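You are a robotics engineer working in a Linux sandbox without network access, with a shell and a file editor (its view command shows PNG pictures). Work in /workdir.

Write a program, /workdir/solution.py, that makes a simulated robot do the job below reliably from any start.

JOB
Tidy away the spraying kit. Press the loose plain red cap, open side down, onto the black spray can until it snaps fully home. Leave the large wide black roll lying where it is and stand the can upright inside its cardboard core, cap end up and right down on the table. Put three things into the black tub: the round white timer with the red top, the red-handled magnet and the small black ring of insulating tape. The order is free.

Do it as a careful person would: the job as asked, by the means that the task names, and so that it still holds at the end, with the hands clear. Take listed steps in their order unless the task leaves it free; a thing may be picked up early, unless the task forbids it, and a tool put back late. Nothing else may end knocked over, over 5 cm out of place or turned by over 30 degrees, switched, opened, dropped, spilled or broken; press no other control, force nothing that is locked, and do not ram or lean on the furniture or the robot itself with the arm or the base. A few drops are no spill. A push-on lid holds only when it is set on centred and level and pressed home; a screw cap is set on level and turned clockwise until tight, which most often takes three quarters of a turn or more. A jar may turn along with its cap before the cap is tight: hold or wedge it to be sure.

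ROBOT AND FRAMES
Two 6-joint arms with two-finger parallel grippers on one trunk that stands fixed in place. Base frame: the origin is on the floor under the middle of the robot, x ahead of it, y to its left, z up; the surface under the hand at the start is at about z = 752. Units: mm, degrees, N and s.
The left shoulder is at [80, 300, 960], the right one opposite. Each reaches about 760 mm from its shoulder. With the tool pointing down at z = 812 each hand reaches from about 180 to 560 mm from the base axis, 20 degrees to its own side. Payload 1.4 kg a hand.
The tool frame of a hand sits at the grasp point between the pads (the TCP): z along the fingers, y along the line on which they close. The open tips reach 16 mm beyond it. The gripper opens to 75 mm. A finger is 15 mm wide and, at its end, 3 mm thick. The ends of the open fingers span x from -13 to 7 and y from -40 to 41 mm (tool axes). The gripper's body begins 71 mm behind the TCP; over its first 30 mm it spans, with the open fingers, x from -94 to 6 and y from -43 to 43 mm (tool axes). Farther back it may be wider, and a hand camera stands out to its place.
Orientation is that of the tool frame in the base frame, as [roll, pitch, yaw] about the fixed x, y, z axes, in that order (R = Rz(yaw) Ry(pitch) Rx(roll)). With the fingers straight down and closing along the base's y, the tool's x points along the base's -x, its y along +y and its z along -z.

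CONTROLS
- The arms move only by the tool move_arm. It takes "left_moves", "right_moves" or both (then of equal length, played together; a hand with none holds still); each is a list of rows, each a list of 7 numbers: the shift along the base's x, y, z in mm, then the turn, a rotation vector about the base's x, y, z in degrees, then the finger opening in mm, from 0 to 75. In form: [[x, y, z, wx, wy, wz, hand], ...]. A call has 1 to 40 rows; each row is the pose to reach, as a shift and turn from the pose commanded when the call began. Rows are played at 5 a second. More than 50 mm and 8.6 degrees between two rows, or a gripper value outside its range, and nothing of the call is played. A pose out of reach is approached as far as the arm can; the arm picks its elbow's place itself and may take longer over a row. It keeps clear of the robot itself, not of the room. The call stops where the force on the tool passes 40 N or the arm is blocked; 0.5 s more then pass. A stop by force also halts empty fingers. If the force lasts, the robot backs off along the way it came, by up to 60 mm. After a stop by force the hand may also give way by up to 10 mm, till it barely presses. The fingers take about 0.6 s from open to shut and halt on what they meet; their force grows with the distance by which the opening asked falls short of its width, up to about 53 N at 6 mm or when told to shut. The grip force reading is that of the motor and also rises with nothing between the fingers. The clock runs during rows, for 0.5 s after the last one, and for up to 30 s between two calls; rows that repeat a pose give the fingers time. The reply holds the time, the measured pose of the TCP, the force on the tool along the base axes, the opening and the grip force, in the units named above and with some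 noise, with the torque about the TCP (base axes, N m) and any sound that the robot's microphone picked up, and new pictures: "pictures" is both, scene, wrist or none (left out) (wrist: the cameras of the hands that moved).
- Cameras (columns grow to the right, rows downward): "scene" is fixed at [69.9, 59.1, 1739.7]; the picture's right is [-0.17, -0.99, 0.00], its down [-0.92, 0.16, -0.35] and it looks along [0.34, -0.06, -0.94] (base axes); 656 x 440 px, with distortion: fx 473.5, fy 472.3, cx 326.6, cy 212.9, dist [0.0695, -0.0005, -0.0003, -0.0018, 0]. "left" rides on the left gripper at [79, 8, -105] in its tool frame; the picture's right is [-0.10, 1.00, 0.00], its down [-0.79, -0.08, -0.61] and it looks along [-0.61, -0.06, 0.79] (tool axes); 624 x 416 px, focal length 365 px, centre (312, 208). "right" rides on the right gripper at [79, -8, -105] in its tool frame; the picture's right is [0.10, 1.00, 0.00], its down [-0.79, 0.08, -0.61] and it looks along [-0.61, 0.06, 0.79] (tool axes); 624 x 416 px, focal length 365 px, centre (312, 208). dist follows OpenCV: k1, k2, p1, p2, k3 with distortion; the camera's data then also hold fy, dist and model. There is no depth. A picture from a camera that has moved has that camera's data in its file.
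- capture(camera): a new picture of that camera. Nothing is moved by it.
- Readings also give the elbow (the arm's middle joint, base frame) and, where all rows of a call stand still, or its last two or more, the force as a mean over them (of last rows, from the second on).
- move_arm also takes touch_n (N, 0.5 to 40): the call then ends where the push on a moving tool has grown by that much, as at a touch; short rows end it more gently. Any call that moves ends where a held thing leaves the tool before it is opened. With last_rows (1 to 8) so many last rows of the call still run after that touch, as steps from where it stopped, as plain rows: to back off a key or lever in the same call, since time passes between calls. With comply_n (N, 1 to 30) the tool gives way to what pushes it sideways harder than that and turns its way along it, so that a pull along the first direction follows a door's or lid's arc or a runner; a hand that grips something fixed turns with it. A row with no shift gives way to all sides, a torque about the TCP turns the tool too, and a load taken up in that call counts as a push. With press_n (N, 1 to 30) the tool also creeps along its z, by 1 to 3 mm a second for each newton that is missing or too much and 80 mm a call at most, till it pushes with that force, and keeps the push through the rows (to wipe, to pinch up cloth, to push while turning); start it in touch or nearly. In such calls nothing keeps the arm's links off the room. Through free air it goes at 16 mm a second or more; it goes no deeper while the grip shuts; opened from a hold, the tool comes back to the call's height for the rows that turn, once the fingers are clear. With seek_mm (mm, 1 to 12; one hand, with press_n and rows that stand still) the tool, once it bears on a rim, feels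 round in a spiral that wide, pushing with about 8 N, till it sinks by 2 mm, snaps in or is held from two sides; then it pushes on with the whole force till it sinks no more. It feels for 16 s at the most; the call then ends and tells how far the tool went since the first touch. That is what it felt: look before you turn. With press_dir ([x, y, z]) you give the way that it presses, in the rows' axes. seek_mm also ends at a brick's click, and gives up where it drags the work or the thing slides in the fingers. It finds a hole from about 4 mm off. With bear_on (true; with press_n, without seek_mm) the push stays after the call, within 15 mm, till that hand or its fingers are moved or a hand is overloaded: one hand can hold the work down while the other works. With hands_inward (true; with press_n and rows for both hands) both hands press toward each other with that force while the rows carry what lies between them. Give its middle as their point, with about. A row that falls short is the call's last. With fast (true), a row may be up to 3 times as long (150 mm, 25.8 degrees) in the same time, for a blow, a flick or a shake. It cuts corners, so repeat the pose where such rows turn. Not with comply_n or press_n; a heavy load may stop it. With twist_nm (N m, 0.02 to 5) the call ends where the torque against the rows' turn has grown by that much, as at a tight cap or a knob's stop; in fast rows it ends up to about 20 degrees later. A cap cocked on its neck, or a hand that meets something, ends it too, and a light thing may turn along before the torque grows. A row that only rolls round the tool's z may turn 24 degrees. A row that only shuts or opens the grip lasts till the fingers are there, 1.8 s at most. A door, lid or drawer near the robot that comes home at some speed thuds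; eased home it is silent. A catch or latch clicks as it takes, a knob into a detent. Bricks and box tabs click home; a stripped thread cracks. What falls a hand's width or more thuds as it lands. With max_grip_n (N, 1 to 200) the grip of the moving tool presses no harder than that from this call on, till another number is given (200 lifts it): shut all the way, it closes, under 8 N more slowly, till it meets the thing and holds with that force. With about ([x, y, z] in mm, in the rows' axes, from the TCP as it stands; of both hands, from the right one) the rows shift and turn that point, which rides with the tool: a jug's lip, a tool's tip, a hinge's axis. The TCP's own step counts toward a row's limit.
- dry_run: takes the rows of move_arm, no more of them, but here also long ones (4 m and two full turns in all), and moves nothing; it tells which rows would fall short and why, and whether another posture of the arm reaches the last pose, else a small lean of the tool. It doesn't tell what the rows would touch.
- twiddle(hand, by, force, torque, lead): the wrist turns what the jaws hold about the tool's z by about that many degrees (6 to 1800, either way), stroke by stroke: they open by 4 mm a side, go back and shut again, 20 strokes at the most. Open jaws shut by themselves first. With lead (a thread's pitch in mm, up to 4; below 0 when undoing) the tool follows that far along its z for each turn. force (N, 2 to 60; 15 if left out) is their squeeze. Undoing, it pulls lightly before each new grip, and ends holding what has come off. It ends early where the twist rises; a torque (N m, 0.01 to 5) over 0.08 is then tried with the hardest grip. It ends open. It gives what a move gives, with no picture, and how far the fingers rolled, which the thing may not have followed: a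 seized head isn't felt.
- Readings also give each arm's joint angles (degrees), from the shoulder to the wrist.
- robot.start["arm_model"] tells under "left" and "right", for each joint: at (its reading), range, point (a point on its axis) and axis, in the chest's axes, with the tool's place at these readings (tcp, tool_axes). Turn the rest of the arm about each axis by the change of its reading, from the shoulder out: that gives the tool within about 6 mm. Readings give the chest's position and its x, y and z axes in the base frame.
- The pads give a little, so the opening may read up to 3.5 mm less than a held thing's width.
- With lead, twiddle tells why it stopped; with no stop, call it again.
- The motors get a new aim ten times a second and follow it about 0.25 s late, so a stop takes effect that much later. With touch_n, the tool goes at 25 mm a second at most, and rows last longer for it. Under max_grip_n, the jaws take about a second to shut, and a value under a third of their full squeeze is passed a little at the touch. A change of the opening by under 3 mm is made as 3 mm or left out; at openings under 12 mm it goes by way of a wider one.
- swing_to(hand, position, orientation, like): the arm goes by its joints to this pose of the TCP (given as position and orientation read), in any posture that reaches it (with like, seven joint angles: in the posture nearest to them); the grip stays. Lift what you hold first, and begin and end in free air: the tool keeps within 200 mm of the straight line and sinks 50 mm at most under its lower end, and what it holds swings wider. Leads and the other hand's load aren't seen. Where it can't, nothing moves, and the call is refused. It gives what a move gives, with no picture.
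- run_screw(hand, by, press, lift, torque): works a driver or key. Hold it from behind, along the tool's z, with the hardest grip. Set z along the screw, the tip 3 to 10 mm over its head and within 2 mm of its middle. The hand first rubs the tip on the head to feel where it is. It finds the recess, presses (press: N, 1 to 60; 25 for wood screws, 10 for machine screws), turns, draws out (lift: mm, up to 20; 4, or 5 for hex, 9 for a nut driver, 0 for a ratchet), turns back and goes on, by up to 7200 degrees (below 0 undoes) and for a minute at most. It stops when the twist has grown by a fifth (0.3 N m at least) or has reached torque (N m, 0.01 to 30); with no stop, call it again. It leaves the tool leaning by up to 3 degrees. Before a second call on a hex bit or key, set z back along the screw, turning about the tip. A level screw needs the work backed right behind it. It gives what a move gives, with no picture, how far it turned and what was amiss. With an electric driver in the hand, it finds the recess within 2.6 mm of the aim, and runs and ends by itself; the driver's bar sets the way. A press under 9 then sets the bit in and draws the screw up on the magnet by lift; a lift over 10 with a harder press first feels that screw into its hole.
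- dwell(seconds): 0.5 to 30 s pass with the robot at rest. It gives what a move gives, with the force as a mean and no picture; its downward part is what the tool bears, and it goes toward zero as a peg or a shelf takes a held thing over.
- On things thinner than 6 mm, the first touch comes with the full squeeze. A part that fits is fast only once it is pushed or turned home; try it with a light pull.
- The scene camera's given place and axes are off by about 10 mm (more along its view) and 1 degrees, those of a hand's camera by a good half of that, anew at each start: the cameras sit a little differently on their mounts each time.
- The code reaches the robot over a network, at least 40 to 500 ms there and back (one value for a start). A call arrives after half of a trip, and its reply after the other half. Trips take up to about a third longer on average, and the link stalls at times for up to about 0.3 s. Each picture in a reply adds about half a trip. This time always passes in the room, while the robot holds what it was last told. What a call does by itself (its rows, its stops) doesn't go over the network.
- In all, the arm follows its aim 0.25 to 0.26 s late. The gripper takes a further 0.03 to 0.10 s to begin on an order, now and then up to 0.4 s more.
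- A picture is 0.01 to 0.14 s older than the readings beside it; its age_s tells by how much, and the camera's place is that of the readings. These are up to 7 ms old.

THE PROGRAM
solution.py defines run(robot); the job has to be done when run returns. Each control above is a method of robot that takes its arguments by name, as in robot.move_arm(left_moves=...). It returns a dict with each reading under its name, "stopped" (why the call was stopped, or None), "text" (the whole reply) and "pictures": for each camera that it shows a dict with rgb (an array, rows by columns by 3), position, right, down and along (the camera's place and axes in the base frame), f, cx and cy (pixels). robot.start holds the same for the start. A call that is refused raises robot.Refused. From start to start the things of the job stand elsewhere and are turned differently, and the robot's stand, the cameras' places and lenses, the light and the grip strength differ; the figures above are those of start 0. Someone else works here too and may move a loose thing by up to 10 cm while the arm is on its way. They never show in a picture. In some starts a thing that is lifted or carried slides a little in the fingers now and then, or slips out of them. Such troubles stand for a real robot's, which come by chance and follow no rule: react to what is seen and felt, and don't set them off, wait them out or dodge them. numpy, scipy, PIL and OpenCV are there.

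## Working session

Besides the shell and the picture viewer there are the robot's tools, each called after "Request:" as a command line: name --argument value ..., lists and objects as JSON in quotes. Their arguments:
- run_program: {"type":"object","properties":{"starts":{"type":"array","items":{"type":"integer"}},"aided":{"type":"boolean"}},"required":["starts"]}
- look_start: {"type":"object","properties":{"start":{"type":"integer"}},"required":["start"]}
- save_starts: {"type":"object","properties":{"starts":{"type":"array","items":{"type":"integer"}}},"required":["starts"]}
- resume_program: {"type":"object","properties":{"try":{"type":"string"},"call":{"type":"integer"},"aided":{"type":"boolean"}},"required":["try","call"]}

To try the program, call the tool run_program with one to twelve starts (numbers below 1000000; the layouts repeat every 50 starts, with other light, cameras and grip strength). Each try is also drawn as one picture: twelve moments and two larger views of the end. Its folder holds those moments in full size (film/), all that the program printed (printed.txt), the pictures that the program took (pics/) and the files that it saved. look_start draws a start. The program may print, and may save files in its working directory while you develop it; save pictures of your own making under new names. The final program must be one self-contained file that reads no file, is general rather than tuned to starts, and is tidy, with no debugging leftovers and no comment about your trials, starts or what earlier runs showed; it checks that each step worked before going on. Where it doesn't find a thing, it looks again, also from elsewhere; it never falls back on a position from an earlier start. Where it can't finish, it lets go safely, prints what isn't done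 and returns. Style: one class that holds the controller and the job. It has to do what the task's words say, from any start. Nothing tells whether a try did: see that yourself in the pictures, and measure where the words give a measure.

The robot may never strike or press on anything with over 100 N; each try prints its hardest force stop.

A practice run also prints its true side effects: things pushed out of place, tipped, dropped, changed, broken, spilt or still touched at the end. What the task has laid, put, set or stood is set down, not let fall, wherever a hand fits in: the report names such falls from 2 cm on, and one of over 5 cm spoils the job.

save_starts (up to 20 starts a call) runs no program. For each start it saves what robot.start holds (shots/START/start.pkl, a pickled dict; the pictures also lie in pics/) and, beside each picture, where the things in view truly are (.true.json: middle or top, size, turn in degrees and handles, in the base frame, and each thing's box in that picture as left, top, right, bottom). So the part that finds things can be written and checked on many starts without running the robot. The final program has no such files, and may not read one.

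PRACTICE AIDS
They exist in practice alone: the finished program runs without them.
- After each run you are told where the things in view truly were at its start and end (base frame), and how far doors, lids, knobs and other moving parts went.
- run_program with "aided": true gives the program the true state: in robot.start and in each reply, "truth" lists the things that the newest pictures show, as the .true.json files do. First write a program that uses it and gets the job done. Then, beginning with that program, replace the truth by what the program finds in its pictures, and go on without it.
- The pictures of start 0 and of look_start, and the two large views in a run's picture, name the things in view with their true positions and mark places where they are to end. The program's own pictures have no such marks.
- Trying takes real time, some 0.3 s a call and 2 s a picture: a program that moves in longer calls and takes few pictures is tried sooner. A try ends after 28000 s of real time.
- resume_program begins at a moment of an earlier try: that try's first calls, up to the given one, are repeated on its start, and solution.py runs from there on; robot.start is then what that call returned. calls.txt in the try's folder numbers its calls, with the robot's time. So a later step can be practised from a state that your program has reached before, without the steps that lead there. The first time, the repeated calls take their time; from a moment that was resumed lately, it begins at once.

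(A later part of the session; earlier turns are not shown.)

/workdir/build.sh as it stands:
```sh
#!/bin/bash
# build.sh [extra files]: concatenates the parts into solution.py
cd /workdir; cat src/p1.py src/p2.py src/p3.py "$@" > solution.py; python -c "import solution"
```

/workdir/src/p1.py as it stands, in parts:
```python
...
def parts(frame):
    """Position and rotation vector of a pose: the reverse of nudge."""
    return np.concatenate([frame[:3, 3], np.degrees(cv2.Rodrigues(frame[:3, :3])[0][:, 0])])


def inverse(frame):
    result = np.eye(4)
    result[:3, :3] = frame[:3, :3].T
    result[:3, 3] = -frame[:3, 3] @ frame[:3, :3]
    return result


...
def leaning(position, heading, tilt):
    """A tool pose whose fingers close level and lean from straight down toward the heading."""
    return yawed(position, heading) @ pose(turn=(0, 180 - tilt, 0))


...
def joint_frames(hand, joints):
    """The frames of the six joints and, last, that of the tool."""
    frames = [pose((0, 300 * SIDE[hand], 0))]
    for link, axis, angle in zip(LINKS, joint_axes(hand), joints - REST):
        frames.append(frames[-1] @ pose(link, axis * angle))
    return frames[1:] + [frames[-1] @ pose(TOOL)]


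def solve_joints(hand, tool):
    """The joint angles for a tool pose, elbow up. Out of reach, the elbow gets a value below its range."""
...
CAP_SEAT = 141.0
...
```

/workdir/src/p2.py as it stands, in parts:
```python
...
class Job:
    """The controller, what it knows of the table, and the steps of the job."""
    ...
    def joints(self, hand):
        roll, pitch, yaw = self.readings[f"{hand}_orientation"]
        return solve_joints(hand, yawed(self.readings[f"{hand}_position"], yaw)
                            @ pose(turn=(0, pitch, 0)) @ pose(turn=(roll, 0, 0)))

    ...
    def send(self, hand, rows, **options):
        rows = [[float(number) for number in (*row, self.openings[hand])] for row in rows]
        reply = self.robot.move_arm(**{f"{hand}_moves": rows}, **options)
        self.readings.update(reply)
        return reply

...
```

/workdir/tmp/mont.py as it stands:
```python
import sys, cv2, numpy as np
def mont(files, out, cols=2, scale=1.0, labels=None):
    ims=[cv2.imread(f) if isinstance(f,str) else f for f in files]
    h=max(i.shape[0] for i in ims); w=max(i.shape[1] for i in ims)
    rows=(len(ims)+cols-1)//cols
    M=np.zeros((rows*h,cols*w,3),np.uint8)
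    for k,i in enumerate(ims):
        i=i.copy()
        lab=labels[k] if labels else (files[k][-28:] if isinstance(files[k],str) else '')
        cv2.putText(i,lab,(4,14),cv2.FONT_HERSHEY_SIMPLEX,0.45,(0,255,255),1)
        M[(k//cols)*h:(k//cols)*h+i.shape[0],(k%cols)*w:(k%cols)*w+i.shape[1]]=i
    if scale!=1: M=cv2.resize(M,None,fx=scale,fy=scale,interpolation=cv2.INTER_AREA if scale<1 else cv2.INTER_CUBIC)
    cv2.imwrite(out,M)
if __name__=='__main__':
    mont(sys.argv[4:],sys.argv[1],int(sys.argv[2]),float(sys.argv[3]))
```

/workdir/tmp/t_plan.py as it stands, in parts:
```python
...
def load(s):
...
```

```bash
cd /workdir/runs/006_start0 && cat log.txt | cut -c1-260; ls
```

```text
  3.2   g l [ 235.  300. 1060.] miss [-0.8 -0.4  1.6  0.1 -0.2 -0.3] F [-0.6, -0.1, -3.1] o 75.0  clock: 3.2
  6.5   g r [ 235. -300. 1060.] miss [-0.7  0.9 -0.8 -0.1  0.1 -0. ] F [-0.2, -0.5, -3.2] o 75.0  clock: 6.5
  6.5 LOOK 1 scene  
  6.5 search tub [(array([580.,  -4.]), np.float64(0.75)), (array([328., 365.]), np.float64(0.45)), (array([544., -13.]), np.float64(0.37)), (array([616.,  -4.]), np.float64(0.58))]
  6.5 search roll [(array([ 575., -200.]), np.float64(0.85)), (array([710., 455.]), np.float64(0.21)), (array([750., 500.]), np.float64(0.23)), (array([715., 590.]), np.float64(0.21))]
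  6.5 search cap [(array([375.,  80.]), np.float64(0.84)), (array([690., 150.]), np.float64(0.47)), (array([655., 150.]), np.float64(0.37)), (array([ 210., -225.]), np.float64(0.19))]
  6.5 search timer [(array([660., 150.]), np.float64(0.88)), (array([375.,  80.]), np.float64(0.81)), (array([ 450., -290.]), np.float64(0.23)), (array([ 425., -315.]), np.float64(0.19))]
  6.5 search timer [(array([660., 150.]), np.float64(0.89)), (array([ 445., -285.]), np.float64(0.23)), (array([ 425., -315.]), np.float64(0.21)), (array([ 625., -420.]), np.float64(0.14))]
  6.5 search tape [(array([260., 180.]), np.float64(0.81)), (array([ 330., -100.]), np.float64(0.35)), (array([805., 480.]), np.float64(0.32)), (array([810., 600.]), np.float64(0.31))]
  6.5 search can [(array([295., -85.]), np.float64(0.52)), (array([ 780., -170.]), np.float64(0.34)), (array([685., 420.]), np.float64(0.33)), (array([ 780., -130.]), np.float64(0.29))]
  6.5 search magnet [(array([ 435., -300.]), np.float64(0.68)), (array([ 180., -215.]), np.float64(0.25)), (array([180., 210.]), np.float64(0.21)), (array([180., 350.]), np.float64(0.2))]
  6.5 SURVEY {'tub': [556, -11, 750], 'roll': [566, -199, 750], 'cap': [370, 77, 750], 'timer': [655, 149, 750], 'tape': [256, 181, 750], 'can': [291, -84, 750], 'magnet': [434, -300, 750]} real 24 s
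 19.8   g r [ 263.  -77. 1020.] miss [ 2.7  2.2  0.6  0.2 -0.4 -0.1] F [-1.1, -3.9, -2.9] o 75.0  clock: 19.8
 19.8 LOOK 2 right roll 0.5/0.00; cap 1.0/0.83; tape 0.7/0.83; tub 0.6/0.83; can 0.8/0.70; roll 0.3/0.85  MOVED tub [ 1.3 -3.2  0. ] MOVED roll [-1.4 -2.8  0. ] MOVED timer [ 1.5 -2.3  0. ] MOVED magnet [-1.7 -2.3  0. ]
 23.2   g r [ 342.  -29. 1020.] miss [-1.  -3.3  1.4 -0.   0.4  0.5] F [-4.9, -3.2, -4.1] o 75.0  clock: 23.2
 23.2 LOOK 3 right cap 1.0/0.85; timer 1.0/0.90; tape 1.0/0.88; tub 0.5/0.83  MOVED tub [-2.8 -2.2  0.1] MOVED roll [-2.9 -1.9 -0. ] MOVED cap [-1.4 -1.4 -0. ] MOVED timer [-0.  -3.3 -0. ] MOVED magnet [-3.7 -1.3 -0. ]
 28.4   g r [ 225. -105. 1020.] miss [-2.8  0.2 -3.1  0.2  0.3 -0.6] F [2.2, 0.9, 1.4] o 75.0  clock: 28.4
 28.4 LOOK 4 right roll 0.6/0.90; cap 0.7/0.79; timer 1.0/0.87; tape 1.0/0.82; tub 1.0/0.77; magnet 1.0/0.79; can 1.0/0.65  MOVED tub [-2.  -3.7  0. ] MOVED roll [-1.1 -3.7 -0. ] MOVED cap [-2.8 -4.6 -0. ] MOVED timer [-3.4 -3.1 -0.1] MOVED tape [-3.7 -5.3 -0.
 28.4 PLAN cap right tilt 15 at [ 3.  0. 31.] from [365.  71. 750.] hd 51 gap 18 -> can [  0.   0. 141.] hd 43 gap 10 score 9.8
 32.7   g r [342.  43. 901.] miss [ 3.2  1.6  4.4 -0.1 -0.9  0.4] F [-6.1, -6.1, -1.7] o 75.0  clock: 32.7
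 34.2   g r [342.  43. 871.] miss [-2.4 -2.8 -3.4 -0.2  0.7 -0.1] F [-1.8, -2.6, 2.0] o 75.0  clock: 34.2
 34.2 LOOK 5 right cap 1.0/0.84; tape 1.0/0.87; tub 0.5/0.84  MOVED tub [ 1.7  1.9 -0.1] MOVED roll [1.6 1.2 0. ] MOVED magnet [ 2.1  0.3 -0. ]
 36.3   fingers r 75 -> 75.0 grip 0.0
 37.8   g r [367.  74. 841.] miss [ 1.6  1.3  3.7  0.1 -0.1 -0.1] F [-5.3, -6.8, -1.0] o 75.0  clock: 37.8
 39.0   g r [367.  74. 841.] miss [ 0.2  1.   0.4 -0.  -0.2 -0.2] F [1.0, 0.7, 0.3] o 75.0  clock: 39.0
 39.0 LOOK 6 right cap 0.9/0.83; timer 0.2/0.90; tape 0.6/0.88; tub 0.4/0.76 
 40.7   g r [367.  73. 841.] miss [-1.5 -2.6 -6.7 -0.1  0.5  0.5] F [2.8, 4.8, 0.4] o 75.0  clock: 40.7
 42.0   g r [367.  73. 841.] miss [ 0.8  2.4  3.5  0.1 -0.1 -0.1] F [-1.1, -0.7, -1.6] o 75.0  clock: 42.0
 43.2   g r [367.  73. 841.] miss [-0.3 -1.6 -3.2 -0.   0.2 -0.2] F [3.6, 6.0, -1.2] o 75.0  clock: 43.2
 44.6   g r [367.  73. 841.] miss [ 0.2  0.6  1.8  0.  -0.1  0.1] F [2.6, 3.3, -0.5] o 75.0  clock: 44.6
 48.5   g r [367.  73. 781.] miss [-1.8 -0.3  1.9  0.  -0.2  0.2] F [0.2, -0.8, 1.3] o 75.0  clock: 48.5
 48.5 LOOK 7 right cap 0.8/0.78; timer 0.4/0.89; tape 0.3/0.88; tub 0.2/0.61 
 50.2   g r [368.  73. 781.] miss [ 1.8  0.2  1.3 -0.  -0.1 -0.3] F [-3.7, -4.3, 1.0] o 75.0  clock: 50.2
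 51.5   g r [368.  73. 781.] miss [-0.4  0.4 -1.5  0.   0.1 -0.1] F [0.3, 0.4, 1.4] o 75.0  clock: 51.5
 52.7   g r [368.  73. 781.] miss [-0.6 -1.  -3.  -0.   0.2  0.3] F [2.2, 2.3, -0.8] o 75.0  clock: 52.7
 53.9   g r [368.  73. 781.] miss [ 0.2  0.3  1.5 -0.   0.2 -0.2] F [-1.7, -1.7, -1.2] o 75.0  clock: 53.9
 55.1   g r [368.  73. 781.] miss [-0.8 -1.1 -2.9  0.   0.1 -0.1] F [3.4, 4.7, -1.1] o 75.0  clock: 55.1
 56.3   g r [368.  73. 781.] miss [ 0.3  0.8  2.6 -0.  -0.1  0.1] F [0.8, -0.4, -1.9] o 75.0  clock: 56.3
 59.5   fingers r 0 -> 59.7 grip 16.2
 61.6   g r [367.  75. 809.] miss [ 1.8 -1.7 -1.1 -0.1  0.2  0.2] F [4.1, 6.3, -1.9] o 59.7  clock: 61.6
 63.3   g r [369.  74. 838.] miss [-0.2 -0.2 -0.5 -0.   0.3  0. ] F [3.7, 5.3, -1.6] o 59.7  clock: 63.3
 67.2   g r [ 223.  -70. 1035.] miss [ 0.6  1.3  2.  -0.1 -0.4 -0.6] F [0.2, -0.8, -2.2] o 59.7  clock: 67.2
 67.2 LOOK 8 right cap 0.7/0.59 d[  4.2  -0.1  -0.3  -0.2 -10.5  -0.1]; roll 0.5/0.90; tape 1.0/0.86; tub 0.8/0.79; can 0.8/0.66  MOVED cap [ 2.9  2.6 -0.5]
 70.5   g r [294. -86. 975.] miss [-0.2 -0.7 -0.6  0.1  0.   0.3] F [-5.4, -3.3, -3.9] o 59.7  clock: 70.5
 70.5 LOOK 9 right cap 0.7/0.59 d[-0.   0.1 -0.4  0.7  0.6  0. ]; roll 0.6/0.88; timer 0.1/0.00; tape 1.0/0.83; tub 0.5/0.78; can 0.3/0.59  MOVED can [-0.4 -2.2 -0.1]
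 72.3   g r [293. -88. 975.] miss [-0.5  0.1 -1.9 -0.   0.  -0. ] F [3.4, 2.7, 2.3] o 59.7  clock: 72.3
 73.5   g r [293. -88. 975.] miss [ 1.1 -0.6  2.7  0.3 -0.2  0.1] F [-2.8, -1.5, -2.5] o 59.7  clock: 73.5
 74.9   g r [293. -88. 975.] miss [-0.5 -0.1 -1.4 -0.2  0.1 -0.1] F [1.5, 1.7, 1.8] o 59.7  clock: 74.9
 76.1   g r [293. -88. 975.] miss [-0.3 -0.   2.2  0.1  0.   0.1] F [-2.5, -2.3, -1.2] o 59.7  clock: 76.1
 77.7   g r [293. -88. 975.] miss [-0.6  0.3 -3.8 -0.1  0.2 -0.1] F [3.2, 2.9, 2.8] o 59.7  clock: 77.7
 78.9   g r [293. -88. 975.] miss [-0.7  0.1  4.3 -0.1 -0.1 -0.1] F [2.7, 1.7, -1.8] o 59.7  clock: 78.9
 81.9   g r [293. -88. 937.] miss [ 2.4  0.9 -1.2  0.2 -0.9  0.3] F [0.4, 0.4, 1.8] o 64.5  clock: 81.9
 83.1   g r [293. -88. 937.] miss [ 1.3  2.  -0.5  0.1 -0.3 -0.1] F [-1.1, -1.6, -0.5] o 64.5  clock: 83.1
 84.3   g r [293. -88. 937.] miss [ 1.5 -0.  -0.2 -0.1 -0.3  0.2] F [3.0, 4.3, 1.6] o 64.5  clock: 84.3
 85.6   g r [293. -88. 937.] miss [-0.2  1.4 -0.1  0.2 -0.3 -0.3] F [1.6, 1.2, 0.6] o 64.5  clock: 85.6
 86.8   g r [293. -88. 937.] miss [ 0.1 -0.5  0.2  0.2  0.   0.1] F [-1.6, -0.7, -1.5] o 64.5  clock: 86.8
 88.3   g r [293. -88. 925.] miss [ 2.6  2.6  9.2 -0.1 -1.2  0.2] F [-0.1, -0.1, -0.5] o 64.5 stopped in row 4 (right hand): the force on the tool changed by as much as was asked; the commanded pose now lies on the row's line, as far along as the tool got cloc
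 89.8   g r [293. -88. 925.] miss [ 1.6  1.8  8.6 -0.2 -0.7  0.1] F [-1.8, -2.3, -0.1] o 64.5 stopped in row 3 (right hand): the force on the tool changed by as much as was asked; the commanded pose now lies on the row's line, as far along as the tool got cloc
 92.4   g r [293. -88. 925.] miss [ 0.   1.5  5.  -0.2 -0.8 -0.1] F [2.3, 0.8, 10.9] o 64.5  clock: 92.4
 95.0   g r [293. -88. 925.] miss [-0.3  1.1  3.1 -0.2 -1.8 -0.1] F [0.7, -0.6, 20.8] o 64.5  clock: 95.0 heard: snap
 97.6   g r [293. -88. 925.] miss [ 1.2  2.7 -8.3 -0.3 -2.6 -0.5] F [-0.7, -1.1, 23.2] o 64.5  clock: 97.6
 99.5   fingers r 75 -> 75.0 grip 0.1
102.7   g r [295. -87. 972.] miss [ 1.5  0.8 -8.8 -0.1 -0.6  0.1] F [0.6, -0.3, -1.9] o 75.0  clock: 102.7
104.3   fingers r 75 -> 75.0 grip 0.0
104.3 LOOK 10 right roll 0.6/0.86; cap 0.7/0.87; timer 0.2/0.00; tape 1.0/0.84; tub 0.5/0.83; can 0.3/0.61  MOVED cap [-1.3 -2.6  6. ]
106.4   g r [297. -86. 993.] miss [-0.7 -0.8  0.4  0.  -0.1 -0. ] F [-5.1, -4.9, -3.9] o 75.0  clock: 106.4
110.0   g r [ 235. -300. 1060.] miss [ 0.4  1.1  2.3  0.5 -0.2 -0. ] F [-0.7, 1.4, -2.5] o 75.0  clock: 110.0
110.0 LOOK 11 scene roll 1.0/0.87; timer 1.0/0.90; tape 1.0/0.84; tub 1.0/0.85; magnet 1.0/0.71; can 1.0/0.81 
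110.0 SURVEY {'tub': [555, -16, 750], 'roll': [564, -206, 750], 'timer': [652, 144, 750], 'tape': [252, 175, 750], 'can': [291, -92, 750], 'magnet': [431, -307, 750]} real 313 s
110.0 PLAN tape right tilt 35 at [ 4.4 24.6 21.5] from [252. 175. 750.] hd 164 gap 15 -> tub [24.  0.  3.] hd 53 gap 6 score 3.4
calls.txt
film
film.png
log.txt
map.png
pics
printed.txt
solution.py
v02_right.jpg
v03_right.jpg
v04_right.jpg
v05_right.jpg
v06_right.jpg
v07_right.jpg
v08_right.jpg
v09_right.jpg
v10_right.jpg
v11_scene.jpg
```

View /workdir/runs/006_start0/film.png

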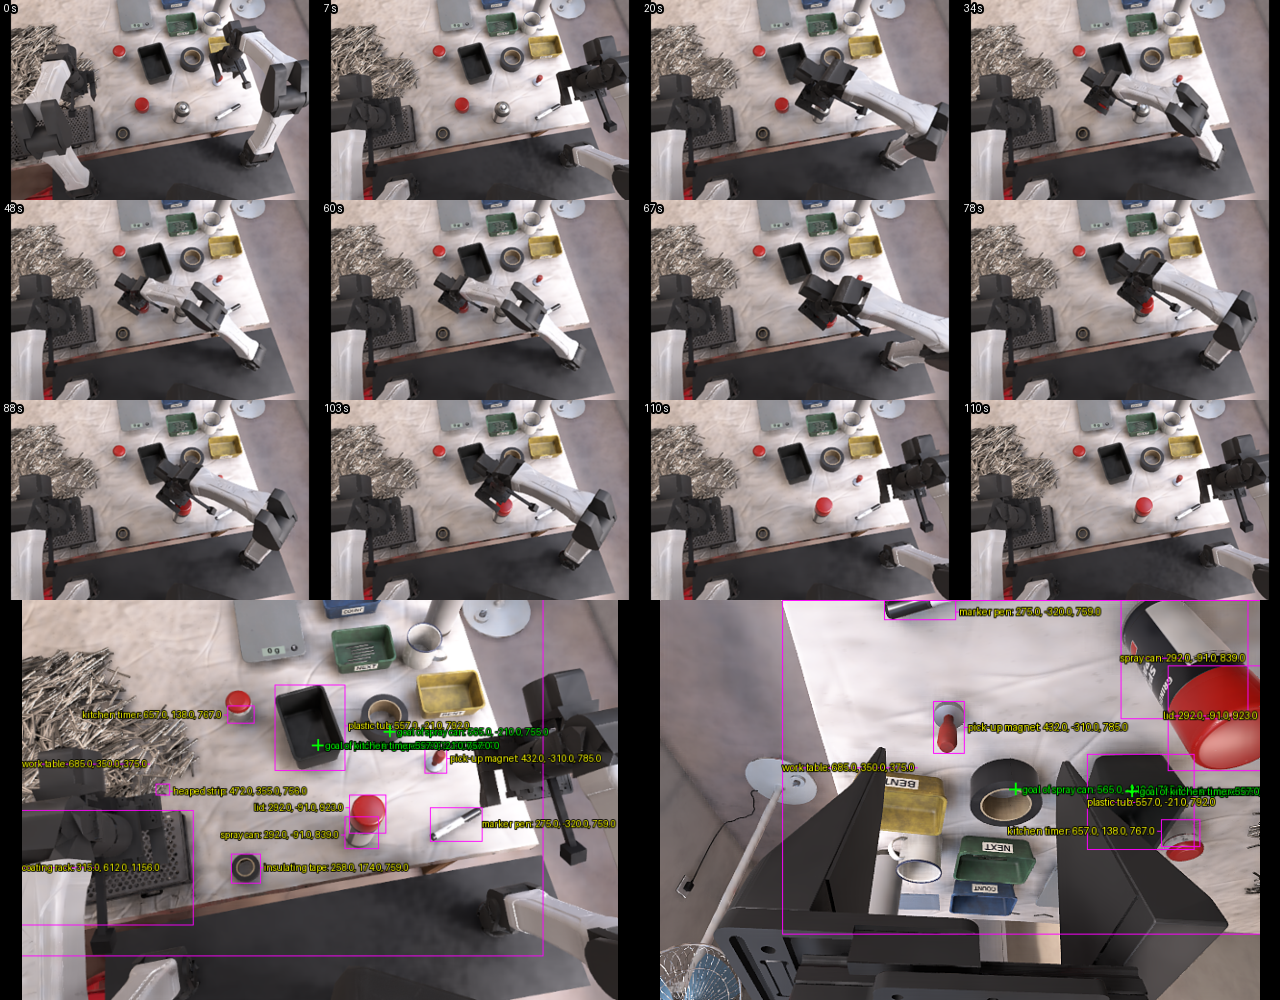

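```bash
cd /workdir/runs/006_start0 && python ../../tmp/mont.py ../../tmp/m.png 2 1 v07_right.jpg v08_right.jpg v09_right.jpg v10_right.jpg; sed -n 44,52p calls.txt | cut -c1-300; grep -c . calls.txt
```

```text
44 84.3 s move_arm
45 85.6 s move_arm
46 86.8 s move_arm
47 88.3 s move_arm
48 89.8 s move_arm
49 92.4 s move_arm
50 95.0 s move_arm
51 97.6 s move_arm
52 99.5 s move_arm
58
```

View /workdir/tmp/m.png

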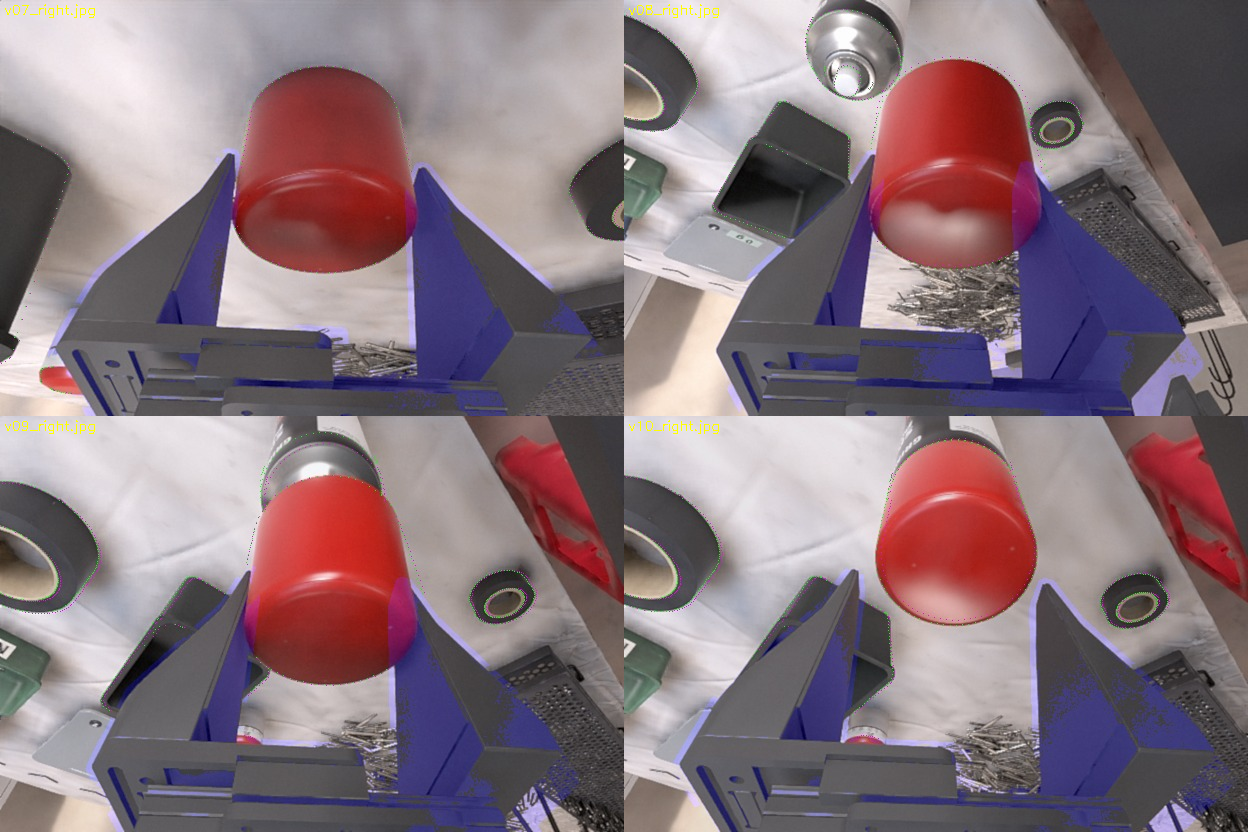

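```bash
cd /workdir
cat > src/x_servo.py <<'EOF'


import pickle
def run(robot):
    job = Job(robot); log = []
    hand = 'right'
    cmd = joint_frames(hand, job.joints(hand))[-1]
    def go(qs, hold=0, tag=''):
        nonlocal cmd
        rows = []
        for q in qs:
            aim = joint_frames(hand, q)[-1]
            rows.append([*(aim[:3, 3] - cmd[:3, 3]), *parts(aim @ inverse(cmd))[3:]])
        rows += [rows[-1]] * hold
        r = job.send(hand, rows); cmd = aim
        log.append((tag, np.array(qs[-1]), job.joints(hand), r['right_wrist_force'], r['right_moment'], r['clock'], r['stopped']))
    q = job.joints(hand)
    for target in (leaning((380, -200, 1020), 15, 15), leaning((680, -150, 1000), 15, 50)):
        q1 = solve_joints(hand, target)
        go([q + (q1 - q) * s for s in np.linspace(0, 1, 25)[1:]], tag='far'); q = q1
        go([q], hold=10, tag='wait')
        for d in list(np.arange(0.3, 1.6, 0.3)) + list(np.arange(1.2, -1.6, -0.3)) + list(np.arange(-1.2, 1.6, 0.3)):
            go([q + d], tag='loop')
        go([q + 1.5], hold=10, tag='wait')
        for d in (0.5, 1.5, 0, 1.5, -1, 1.5, -3, 0):
            go([q + d], tag='jump')
        for amp in (1.0, 0.6):
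            go([q + 2 * np.sign(amp)], tag='pre')
            go([q + amp * (-1) ** i * (1 - i // 2 / 4) for i in np.repeat(np.arange(8), 1)] + [q], tag='dither%.1f' % amp)
    pickle.dump(log, open('servo.pkl', 'wb'))
EOF
./build.sh src/x_servo.py
```

```text
(no output)
```

Request:
run_program --starts '[0,2]'

```text
start 0: the program crashed; ended at 37 s after 35 calls; force stops 0; side effects: none; picture: runs/007_start0/film.png
truly, at the start (base frame, mm): spray can middle [292.0, -91.0, 839.0], turned 32.0 degrees; work table middle [685.0, 350.0, 375.0], turned -90.0 degrees; insulating tape middle [258.0, 174.0, 759.0], turned -113.0 degrees; plastic tub middle [557.0, -21.0, 792.0], turned 8.0 degrees; pick-up magnet middle [432.0, -310.0, 785.0], turned 126.0 degrees; kitchen timer middle [657.0, 138.0, 767.0], turned 176.0 degrees; heaped strip middle [472.0, 355.0, 756.0], turned -54.0 degrees; heaped strip middle [478.0, 359.0, 758.0], turned -36.0 degrees; heaped strip middle [478.0, 376.0, 760.0], turned -15.0 degrees; heaped strip middle [465.0, 381.0, 756.0], turned -30.0 degrees; heaped strip middle [438.0, 401.0, 758.0], turned -58.0 degrees; heaped strip middle [482.0, 365.0, 756.0], turned 56.0 degrees; heaped strip middle [473.0, 370.0, 751.0], turned -52.0 degrees; heaped strip middle [475.0, 378.0, 752.0], turned -43.0 degrees; marker pen middle [275.0, -320.0, 759.0], turned -70.0 degrees; heaped strip middle [476.0, 390.0, 754.0], turned -37.0 degrees
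truly, at the end (base frame, mm): spray can middle [292.0, -91.0, 839.0], turned 32.0 degrees; work table middle [685.0, 350.0, 375.0], turned -90.0 degrees; insulating tape middle [258.0, 174.0, 759.0], turned -113.0 degrees; plastic tub middle [557.0, -21.0, 792.0], turned 8.0 degrees; pick-up magnet middle [432.0, -310.0, 785.0], turned 126.0 degrees; kitchen timer middle [657.0, 138.0, 767.0], turned 176.0 degrees; heaped strip middle [472.0, 355.0, 756.0], turned -54.0 degrees; heaped strip middle [478.0, 359.0, 758.0], turned -36.0 degrees; heaped strip middle [478.0, 376.0, 760.0], turned -15.0 degrees; heaped strip middle [465.0, 381.0, 756.0], turned -30.0 degrees; heaped strip middle [438.0, 401.0, 758.0], turned -58.0 degrees; heaped strip middle [482.0, 365.0, 756.0], turned 56.0 degrees; heaped strip middle [473.0, 370.0, 751.0], turned -52.0 degrees; heaped strip middle [475.0, 378.0, 752.0], turned -43.0 degrees; heaped strip middle [476.0, 390.0, 754.0], turned -37.0 degrees; heaped strip middle [488.0, 393.0, 764.0], turned -2.0 degrees
Traceback (most recent call last):
  File "solution.py", line 1337, in run
    go([q + d], tag='jump')
    ~~^^^^^^^^^^^^^^^^^^^^^
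  File "solution.py", line 1326, in go
    r = job.send(hand, rows); cmd = aim
  File "solution.py", line 829, in send
    reply = self.robot.move_arm(**{f"{hand}_moves": rows}, **options)
Refused: row 1 steps farther than a row can; nothing moved

start 2: the program crashed; ended at 39 s after 35 calls; force stops 0; side effects: none; picture: runs/007_start2/film.png
truly, at the start (base frame, mm): spray can middle [328.0, -163.0, 839.0], turned 39.0 degrees; work table middle [735.0, 350.0, 375.0], turned -90.0 degrees; insulating tape middle [384.0, 180.0, 759.0], turned -145.0 degrees; plastic tub middle [631.0, -22.0, 792.0], turned -56.0 degrees; pick-up magnet middle [415.0, -170.0, 785.0], turned 102.0 degrees; kitchen timer middle [609.0, 158.0, 767.0], turned 55.0 degrees; marker pen middle [325.0, -320.0, 759.0], turned -70.0 degrees; heaped strip middle [488.0, 401.0, 758.0], turned -58.0 degrees; heaped strip middle [522.0, 355.0, 756.0], turned -54.0 degrees; heaped strip middle [528.0, 359.0, 758.0], turned -36.0 degrees; heaped strip middle [515.0, 381.0, 756.0], turned -30.0 degrees; heaped strip middle [528.0, 376.0, 760.0], turned -15.0 degrees; heaped strip middle [523.0, 370.0, 751.0], turned -52.0 degrees; heaped strip middle [532.0, 365.0, 756.0], turned 56.0 degrees; heaped strip middle [498.0, 411.0, 753.0], turned -24.0 degrees; heaped strip middle [525.0, 378.0, 752.0], turned -43.0 degrees
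truly, at the end (base frame, mm): spray can middle [328.0, -163.0, 839.0], turned 39.0 degrees; work table middle [735.0, 350.0, 375.0], turned -90.0 degrees; insulating tape middle [384.0, 180.0, 759.0], turned -145.0 degrees; plastic tub middle [631.0, -22.0, 792.0], turned -56.0 degrees; pick-up magnet middle [415.0, -170.0, 785.0], turned 102.0 degrees; kitchen timer middle [609.0, 158.0, 767.0], turned 55.0 degrees; heaped strip middle [488.0, 401.0, 758.0], turned -58.0 degrees; heaped strip middle [522.0, 355.0, 756.0], turned -54.0 degrees; heaped strip middle [528.0, 359.0, 758.0], turned -36.0 degrees; heaped strip middle [515.0, 381.0, 756.0], turned -30.0 degrees; heaped strip middle [528.0, 376.0, 760.0], turned -15.0 degrees; heaped strip middle [523.0, 370.0, 751.0], turned -52.0 degrees; heaped strip middle [532.0, 365.0, 756.0], turned 56.0 degrees; heaped strip middle [498.0, 411.0, 753.0], turned -24.0 degrees; heaped strip middle [525.0, 378.0, 752.0], turned -43.0 degrees; heaped strip middle [504.0, 425.0, 766.0], turned -13.0 degrees
Traceback (most recent call last):
  File "solution.py", line 1337, in run
    go([q + d], tag='jump')
    ~~^^^^^^^^^^^^^^^^^^^^^
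  File "solution.py", line 1326, in go
    r = job.send(hand, rows); cmd = aim
  File "solution.py", line 829, in send
    reply = self.robot.move_arm(**{f"{hand}_moves": rows}, **options)
Refused: row 1 steps farther than a row can; nothing moved
```

```bash
cd /workdir && sed -i "s/for d in (0.5, 1.5, 0, 1.5, -1, 1.5, -3, 0):/for d in (0.5, 1.5, 0, 1.5, -0.5, 1.5, 0.8, 1.5):/; s/go(\[q + 2 \* np.sign(amp)\], tag='pre')/go([q + 1.5], tag='pre')/" src/x_servo.py && sed -i "s/^        log.append((tag\(.*\)$/        log.append((tag\1; pickle.dump(log, open('servo.pkl', 'wb'))/" src/x_servo.py && ./build.sh src/x_servo.py
```

```text
(no output)
```

Request:
run_program --starts '[2]'

```text
start 2: the program ran to its end; ended at 96 s after 80 calls; force stops 0; side effects: none; picture: runs/008_start2/film.png
truly, at the start (base frame, mm): spray can middle [328.0, -163.0, 839.0], turned 39.0 degrees; work table middle [735.0, 350.0, 375.0], turned -90.0 degrees; insulating tape middle [384.0, 180.0, 759.0], turned -145.0 degrees; plastic tub middle [631.0, -22.0, 792.0], turned -56.0 degrees; pick-up magnet middle [415.0, -170.0, 785.0], turned 102.0 degrees; kitchen timer middle [609.0, 158.0, 767.0], turned 55.0 degrees; marker pen middle [325.0, -320.0, 759.0], turned -70.0 degrees; heaped strip middle [488.0, 401.0, 758.0], turned -58.0 degrees; heaped strip middle [522.0, 355.0, 756.0], turned -54.0 degrees; heaped strip middle [528.0, 359.0, 758.0], turned -36.0 degrees; heaped strip middle [515.0, 381.0, 756.0], turned -30.0 degrees; heaped strip middle [528.0, 376.0, 760.0], turned -15.0 degrees; heaped strip middle [523.0, 370.0, 751.0], turned -52.0 degrees; heaped strip middle [532.0, 365.0, 756.0], turned 56.0 degrees; heaped strip middle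 [498.0, 411.0, 753.0], turned -24.0 degrees; heaped strip middle [525.0, 378.0, 752.0], turned -43.0 degrees
truly, at the end (base frame, mm): spray can middle [328.0, -163.0, 839.0], turned 39.0 degrees; work table middle [735.0, 350.0, 375.0], turned -90.0 degrees; insulating tape middle [384.0, 180.0, 759.0], turned -145.0 degrees; plastic tub middle [631.0, -22.0, 792.0], turned -56.0 degrees; pick-up magnet middle [415.0, -170.0, 785.0], turned 102.0 degrees; kitchen timer middle [609.0, 158.0, 767.0], turned 55.0 degrees; heaped strip middle [488.0, 401.0, 758.0], turned -58.0 degrees; heaped strip middle [522.0, 355.0, 756.0], turned -54.0 degrees; heaped strip middle [528.0, 359.0, 758.0], turned -36.0 degrees; heaped strip middle [515.0, 381.0, 756.0], turned -30.0 degrees; heaped strip middle [528.0, 376.0, 760.0], turned -15.0 degrees; heaped strip middle [523.0, 370.0, 751.0], turned -52.0 degrees; heaped strip middle [532.0, 365.0, 756.0], turned 56.0 degrees; heaped strip middle [498.0, 411.0, 753.0], turned -24.0 degrees; heaped strip middle [525.0, 378.0, 752.0], turned -43.0 degrees; heaped strip middle [504.0, 425.0, 766.0], turned -13.0 degrees
```

```bash
cd /workdir && python -c "
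import pickle,numpy as np
np.set_printoptions(suppress=True,precision=2,linewidth=200)
log=pickle.load(open('runs/008_start2/servo.pkl','rb'))
q0=None
for t,c,q,F,M,clk,s in log:
    if t=='far': q0=c
    print('%-9s %5.1f'%(t,(c-q0)[0]), q-q0, 'lag',c-q, np.round(F), s or '')
"
```

```text
far         0.0 [-0.14  0.76  0.3  -0.16 -0.17 -0.13] lag [ 0.14 -0.76 -0.3   0.16  0.17  0.13] [-0. -1. -1.] 
wait        0.0 [-0.14  0.76  0.3  -0.16 -0.17 -0.13] lag [ 0.14 -0.76 -0.3   0.16  0.17  0.13] [ 1. -1. -2.] 
loop        0.3 [ 0.04  0.67  0.34 -0.1   0.02 -0.15] lag [ 0.26 -0.37 -0.04  0.4   0.28  0.45] [ 3. -0.  1.] 
loop        0.6 [0.43 0.67 0.39 0.46 0.44 0.44] lag [ 0.17 -0.07  0.21  0.14  0.16  0.16] [-2. -1. -2.] 
loop        0.9 [0.66 0.63 0.69 0.83 0.76 0.66] lag [0.24 0.27 0.21 0.07 0.14 0.24] [4. 3. 2.] 
loop        1.2 [0.89 0.82 0.73 1.2  0.86 0.79] lag [0.31 0.38 0.47 0.   0.34 0.41] [2. 0. 2.] 
loop        1.5 [1.35 0.89 1.25 1.34 1.27 1.06] lag [0.15 0.61 0.25 0.16 0.23 0.44] [ 2. -0.  1.] 
loop        1.2 [1.07 0.96 1.35 1.16 1.16 0.99] lag [ 0.13  0.24 -0.15  0.04  0.04  0.21] [-3. -1. -1.] 
loop        0.9 [1.09 0.97 1.11 1.29 1.17 1.  ] lag [-0.19 -0.07 -0.21 -0.39 -0.27 -0.1 ] [-5. -2. -4.] 
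loop        0.6 [0.79 0.94 1.15 0.85 0.75 0.8 ] lag [-0.19 -0.34 -0.55 -0.25 -0.15 -0.2 ] [-2. -1. -2.] 
loop        0.3 [0.61 0.78 0.54 0.52 0.69 0.71] lag [-0.31 -0.48 -0.24 -0.22 -0.39 -0.41] [ 2.  2. -1.] 
loop        0.0 [0.33 0.72 0.31 0.38 0.28 0.15] lag [-0.33 -0.72 -0.31 -0.38 -0.28 -0.15] [ 2.  0. -1.] 
loop       -0.3 [0.15 0.28 0.07 0.06 0.2  0.06] lag [-0.45 -0.58 -0.37 -0.36 -0.5  -0.36] [ 1.  0. -2.] 
loop       -0.6 [-0.41  0.09 -0.2  -0.1  -0.37 -0.3 ] lag [-0.19 -0.69 -0.4  -0.5  -0.23 -0.3 ] [-4.  0. -4.] 
loop       -0.9 [-0.62 -0.37 -0.47 -0.57 -0.35 -0.71] lag [-0.28 -0.53 -0.43 -0.33 -0.55 -0.19] [ 1.  2. -1.] 
loop       -1.2 [-1.06 -0.49 -0.75 -0.79 -0.9  -0.94] lag [-0.14 -0.71 -0.45 -0.41 -0.3  -0.26] [-1. -0. -2.] 
loop       -1.5 [-1.21 -0.82 -1.17 -1.13 -1.05 -1.48] lag [-0.29 -0.68 -0.33 -0.37 -0.45 -0.02] [ 0.  1. -2.] 
loop       -1.2 [-0.98 -0.77 -1.23 -1.12 -0.91 -1.35] lag [-0.22 -0.43  0.03 -0.08 -0.29  0.15] [3. 1. 1.] 
loop       -0.9 [-0.95 -0.77 -1.22 -1.03 -0.87 -0.94] lag [ 0.05 -0.13  0.32  0.13 -0.03  0.04] [ 0. -0.  0.] 
loop       -0.6 [-0.86 -0.81 -0.71 -1.01 -0.96 -0.85] lag [0.26 0.21 0.11 0.41 0.36 0.25] [ 2. -1.  2.] 
loop       -0.3 [-0.4  -0.58 -0.7  -0.43 -0.43 -0.69] lag [0.1  0.28 0.4  0.13 0.13 0.39] [ 2. -0.  2.] 
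loop        0.0 [-0.2  -0.38 -0.24 -0.39 -0.32 -0.21] lag [0.2  0.38 0.24 0.39 0.32 0.21] [-2. -2. -1.] 
loop        0.3 [-0.02 -0.   -0.25  0.24 -0.2  -0.02] lag [0.32 0.3  0.55 0.06 0.5  0.32] [-0. -0.  2.] 
loop        0.6 [0.37 0.06 0.8  0.26 0.27 0.08] lag [ 0.23  0.54 -0.2   0.34  0.33  0.52] [3. 0. 1.] 
loop        0.9 [0.8  0.57 0.78 0.68 0.65 0.6 ] lag [0.1  0.33 0.12 0.22 0.25 0.3 ] [-1. -2. -0.] 
loop        1.2 [1.08 0.84 0.87 1.06 1.14 1.18] lag [0.12 0.36 0.33 0.14 0.06 0.02] [-0. -2.  1.] 
loop        1.5 [1.4  1.06 1.36 1.17 1.44 1.4 ] lag [0.1  0.44 0.14 0.33 0.06 0.1 ] [2. 2. 2.] 
wait        1.5 [1.45 1.06 1.39 1.15 1.43 1.36] lag [0.05 0.44 0.11 0.35 0.07 0.14] [ 0. -0.  2.] 
jump        0.5 [0.87 1.03 0.91 0.9  0.71 0.58] lag [-0.37 -0.53 -0.41 -0.4  -0.21 -0.08] [ 1.  1. -0.] 
jump        1.5 [1.29 1.13 1.48 1.28 1.32 1.4 ] lag [0.21 0.37 0.02 0.22 0.18 0.1 ] [ 3. -0.  3.] 
jump        0.0 [0.38 0.67 0.2  0.54 0.39 0.19] lag [-0.38 -0.67 -0.2  -0.54 -0.39 -0.19] [3. 1. 0.] 
jump        1.5 [1.21 0.91 1.23 1.34 1.23 1.32] lag [0.29 0.59 0.27 0.16 0.27 0.18] [4. 0. 3.] 
jump       -0.5 [-0.13  0.2  -0.1  -0.   -0.29 -0.32] lag [-0.37 -0.7  -0.4  -0.5  -0.21 -0.18] [-3.  0. -4.] 
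jump        1.5 [1.41 0.68 1.19 1.22 1.39 1.51] lag [ 0.09  0.82  0.31  0.28  0.11 -0.01] [ 0. -1.  1.] 
jump        0.8 [1.05 0.71 1.08 1.15 0.74 0.76] lag [-0.25  0.09 -0.28 -0.35  0.06  0.04] [-6. -1. -3.] 
jump        1.5 [1.39 1.19 1.12 1.38 1.33 1.4 ] lag [0.11 0.31 0.38 0.12 0.17 0.1 ] [-2. -1. -0.] 
pre         1.5 [1.38 1.18 1.13 1.38 1.32 1.38] lag [0.12 0.32 0.37 0.12 0.18 0.12] [-1. -0.  2.] 
dither1.0   0.0 [ 0.09  0.23 -0.26  0.13  0.04 -0.2 ] lag [-0.09 -0.23  0.26 -0.13 -0.04  0.2 ] [3. 1. 2.] 
pre         1.5 [1.26 0.82 1.   1.36 1.15 1.36] lag [0.24 0.68 0.5  0.14 0.35 0.14] [ 1. -2.  1.] 
dither0.6   0.0 [ 0.11  0.04  0.2   0.06  0.16 -0.09] lag [-0.11 -0.04 -0.2  -0.06 -0.16  0.09] [0. 0. 1.] 
far         0.0 [ 0.17 -0.45  0.1   0.25  0.21  0.18] lag [-0.17  0.45 -0.1  -0.25 -0.21 -0.18] [-8. -1. -2.] 
wait        0.0 [ 0.17 -0.85  0.9  -0.26  0.2   0.18] lag [-0.17  0.85 -0.9   0.26 -0.2  -0.18] [-4. -1. -1.] 
loop        0.3 [ 0.3  -0.36  0.63  0.02  0.31  0.25] lag [ 0.    0.66 -0.33  0.28 -0.01  0.05] [-4. -1. -2.] 
loop        0.6 [ 0.37 -0.41  2.14 -0.13  0.28  0.54] lag [ 0.23  1.01 -1.54  0.73  0.32  0.06] [-10.  -2.  -2.] 
loop        0.9 [ 0.56 -0.4   3.74 -0.95  0.45  0.59] lag [ 0.34  1.3  -2.84  1.85  0.45  0.31] [-4. -2. -2.] 
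loop        1.2 [1.02 0.64 1.97 0.98 1.07 0.97] lag [ 0.18  0.56 -0.77  0.22  0.13  0.23] [-9. -3. -2.] 
loop        1.5 [ 1.3   0.39  4.59 -0.1   1.13  1.03] lag [ 0.2   1.11 -3.09  1.6   0.37  0.47] [8. 1. 1.] 
loop        1.2 [1.12 0.96 1.06 1.37 0.84 1.04] lag [ 0.08  0.24  0.14 -0.17  0.36  0.16] [2. 2. 1.] 
loop        0.9 [1.01 0.56 1.9  0.73 0.91 1.1 ] lag [-0.11  0.34 -1.    0.17 -0.01 -0.2 ] [-4.  0. -0.] 
loop        0.6 [ 0.78  1.65 -1.62  2.16  0.77  0.88] lag [-0.18 -1.05  2.22 -1.56 -0.17 -0.28] [-1.  0. -1.] 
loop        0.3 [ 0.37  0.93 -0.89  1.25  0.2   0.48] lag [-0.07 -0.63  1.19 -0.95  0.1  -0.18] [ 4.  2. -0.] 
loop        0.0 [ 0.3   1.33 -2.14  1.7   0.39  0.31] lag [-0.3  -1.33  2.14 -1.7  -0.39 -0.31] [-5. -2.  0.] 
loop       -0.3 [-0.09  1.3  -1.71  0.92 -0.16 -0.33] lag [-0.21 -1.6   1.41 -1.22 -0.14  0.03] [2. 1. 0.] 
loop       -0.6 [-0.38 -0.29  0.06 -0.97 -0.33 -0.46] lag [-0.22 -0.31 -0.66  0.37 -0.27 -0.14] [8. 1. 0.] 
loop       -0.9 [-0.65 -1.29  1.31 -1.91 -0.54 -0.67] lag [-0.25  0.39 -2.21  1.01 -0.36 -0.23] [8. 4. 1.] 
loop       -1.2 [-1.   -1.08 -2.95 -0.36 -0.93 -1.3 ] lag [-0.2  -0.12  1.75 -0.84 -0.27  0.1 ] [-0.  0.  1.] 
loop       -1.5 [-1.28 -0.5  -3.7  -0.18 -1.11 -1.28] lag [-0.22 -1.    2.2  -1.32 -0.39 -0.22] [2. 1. 0.] 
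loop       -1.2 [-1.17 -2.45  0.96 -2.08 -1.19 -1.26] lag [-0.03  1.25 -2.16  0.88 -0.01  0.06] [-6. -3. -0.] 
loop       -0.9 [-1.17 -1.57  1.16 -1.86 -1.22 -1.09] lag [ 0.27  0.67 -2.06  0.96  0.32  0.19] [-6. -2. -2.] 
loop       -0.6 [-0.86 -1.62  1.99 -1.97 -0.59 -0.81] lag [ 0.26  1.02 -2.59  1.37 -0.01  0.21] [-8. -2. -3.] 
loop       -0.3 [-0.53 -0.71 -0.21 -0.47 -0.48 -0.49] lag [ 0.23  0.41 -0.09  0.17  0.18  0.19] [0. 0. 0.] 
loop        0.0 [-0.25 -1.83  4.06 -2.11 -0.37 -0.23] lag [ 0.25  1.83 -4.06  2.11  0.37  0.23] [-7. -2. -3.] 
loop        0.3 [ 0.06 -0.36  0.95 -0.09  0.16  0.03] lag [ 0.24  0.66 -0.65  0.39  0.14  0.27] [-7. -1. -1.] 
loop        0.6 [0.44 0.78 0.77 0.55 0.47 0.25] lag [ 0.16 -0.18 -0.17  0.05  0.13  0.35] [ 6.  0. -0.] 
loop        0.9 [0.69 0.55 2.   0.45 0.88 0.61] lag [ 0.21  0.35 -1.1   0.45  0.02  0.29] [4. 1. 1.] 
loop        1.2 [0.92 1.15 0.52 1.62 0.87 0.97] lag [ 0.28  0.05  0.68 -0.42  0.33  0.23] [ 0. -0. -1.] 
loop        1.5 [1.27 0.97 2.74 0.67 1.08 1.07] lag [ 0.23  0.53 -1.24  0.83  0.42  0.43] [4. 1. 1.] 
wait        1.5 [1.27 0.89 2.95 0.54 1.08 1.07] lag [ 0.23  0.61 -1.45  0.96  0.42  0.43] [2. 1. 1.] 
jump        0.5 [ 0.84  1.4  -0.14  0.93  0.76  0.78] lag [-0.34 -0.9   0.64 -0.43 -0.26 -0.28] [ 7.  1. -2.] 
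jump        1.5 [1.36 0.83 3.17 0.48 1.69 1.28] lag [ 0.14  0.67 -1.67  1.02 -0.19  0.22] [10.  2.  0.] 
jump        0.0 [ 0.33  1.48 -3.63  2.05  0.1   0.08] lag [-0.33 -1.48  3.63 -2.05 -0.1  -0.08] [-0.  0. -0.] 
jump        1.5 [1.14 1.52 1.57 1.5  1.34 1.33] lag [ 0.36 -0.02 -0.07  0.    0.16  0.17] [4. 0. 0.] 
jump       -0.5 [-0.16 -0.74  1.56 -1.61 -0.37 -0.27] lag [-0.34  0.24 -2.06  1.11 -0.13 -0.23] [-0.  0. -2.] 
jump        1.5 [1.24 0.61 1.95 1.13 1.45 1.33] lag [ 0.26  0.89 -0.45  0.37  0.05  0.17] [-6. -3. -2.] 
jump        0.8 [ 0.92  1.33 -0.8   1.67  0.87  0.98] lag [-0.12 -0.53  1.6  -0.87 -0.07 -0.18] [-6. -2. -0.] 
jump        1.5 [1.26 1.59 1.57 1.62 1.51 1.21] lag [ 0.24 -0.09 -0.07 -0.12 -0.01  0.29] [-6. -2. -2.] 
pre         1.5 [1.27 1.73 1.26 1.8  1.52 1.22] lag [ 0.23 -0.23  0.24 -0.3  -0.02  0.28] [-3. -0. -0.] 
dither1.0   0.0 [-0.06 -0.4   2.12 -1.01 -0.06  0.01] lag [ 0.06  0.4  -2.12  1.01  0.06 -0.01] [8. 2. 1.] 
pre         1.5 [ 1.24  2.23 -1.97  3.23  1.11  1.19] lag [ 0.26 -0.73  3.47 -1.73  0.39  0.31] [3. 1. 1.] 
dither0.6   0.0 [-0.03  0.26 -1.64  0.78 -0.13 -0.  ] lag [ 0.03 -0.26  1.64 -0.78  0.13  0.  ] [ 2. -0.  0.] 
```

```bash
cd /workdir
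cat tmp/t_plan.py; cat tmp/truth.py; cat tmp/mont.py; ls shots/0 shots/0/pics
```

```text
import sys,pickle,time,os; sys.path.insert(0,'/workdir'); sys.path.insert(0,'/workdir/tmp'); os.chdir('/workdir/tmp')
from solution import *
from t_scene import true_things, truth
class Fake:
    def capture(s,camera): return {'pictures':{camera:s.start['pictures'][camera]}}
def load(s):
    r=Fake(); r.start=pickle.load(open(f'/workdir/shots/{s}/start.pkl','rb')); J=Debug(r); J.look('scene'); J.find_missing(*J.newest['scene'],1); T=true_things(s); notes=[]
    for n in J.missing():
        notes.append('no '+n)
        if n in T: J.note(n,yawed([*T[n],TABLE],truth(s)['plastic tub']['yaw']))
    for n in T:
        if math.dist(T[n],J.place_of(n)[:2,3])>45: notes.append('WRONG '+n)
    J.map_clutter(*J.newest['scene']); J.calibrated=set(SIDE)
    return J,notes
if __name__=='__main__':
  for s in eval(sys.argv[1]):
    t0=time.time(); J,out=load(s); os.replace('map.png',f'map{s}.png')
    for n in ('cap','tape','timer','magnet','can'):
        if n not in J.things or n=='can' and 'roll' not in J.things: continue
        for k in range(3):
            p=J.plan(n)
            if not p: out.append(n+' NONE'); break
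            out.append('%s %s%.0f%s %.0f'%(n[:3],p.hand[0],np.degrees(np.arccos(-p.grasp.tool[2,2])),'' if p.spot.host else '~',p.score)); J.relays[n]+=1
            J.note(n,pose(p.spot.position))
            if p.spot.host: break
        if n=='cap': del J.things['cap']; J.capped=True; J.note('can',J.place_of('can'),shape=SHAPES['capped can'])
    print(s,'tub %.0f'%min(math.dist(arm_foot(h)[:2],J.place_of('tub')[:2,3]) for h in SIDE),', '.join(out),'%.0fs'%(time.time()-t0),flush=True)
import json,sys
def truth(s):
    seen={}
    for c in ['scene','left','right']:
        for t in json.load(open(f'/workdir/shots/{s}/pics/000_{c}.true.json'))['things']:
            if t['name']!='heaped strip': seen[t['name']]=t
    return seen
if __name__=='__main__':
  sizes={}
  for s in range(int(sys.argv[1]),int(sys.argv[2])):
    seen=truth(s)
    out=[]
    for n,t in sorted(seen.items()):
        if 'size' in t:
            sizes.setdefault(n,set()).add(tuple(t['size'])+tuple(t['foot_top_z']))
            out.append(f"{n.split()[-1] if n!='duct tape' else 'DUCT'}:{[int(v) for v in t['centre'][:2]]}"+(f"y{t['yaw']:.0f}" if 'tub' in n or 'table' in n else ''))
        elif t['name']!='dial': out.append(str(t))
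    print(s,' '.join(out))
  print(sizes)
import sys, cv2, numpy as np
def mont(files, out, cols=2, scale=1.0, labels=None):
    ims=[cv2.imread(f) if isinstance(f,str) else f for f in files]
    h=max(i.shape[0] for i in ims); w=max(i.shape[1] for i in ims)
    rows=(len(ims)+cols-1)//cols
    M=np.zeros((rows*h,cols*w,3),np.uint8)
    for k,i in enumerate(ims):
        i=i.copy()
        lab=labels[k] if labels else (files[k][-28:] if isinstance(files[k],str) else '')
        cv2.putText(i,lab,(4,14),cv2.FONT_HERSHEY_SIMPLEX,0.45,(0,255,255),1)
        M[(k//cols)*h:(k//cols)*h+i.shape[0],(k%cols)*w:(k%cols)*w+i.shape[1]]=i
    if scale!=1: M=cv2.resize(M,None,fx=scale,fy=scale,interpolation=cv2.INTER_AREA if scale<1 else cv2.INTER_CUBIC)
    cv2.imwrite(out,M)
if __name__=='__main__':
    mont(sys.argv[4:],sys.argv[1],int(sys.argv[2]),float(sys.argv[3]))
shots/0:
pics
start.pkl

shots/0/pics:
000_left.json
000_left.png
000_left.true.json
000_right.json
000_right.png
000_right.true.json
000_scene.json
000_scene.png
000_scene.true.json
```

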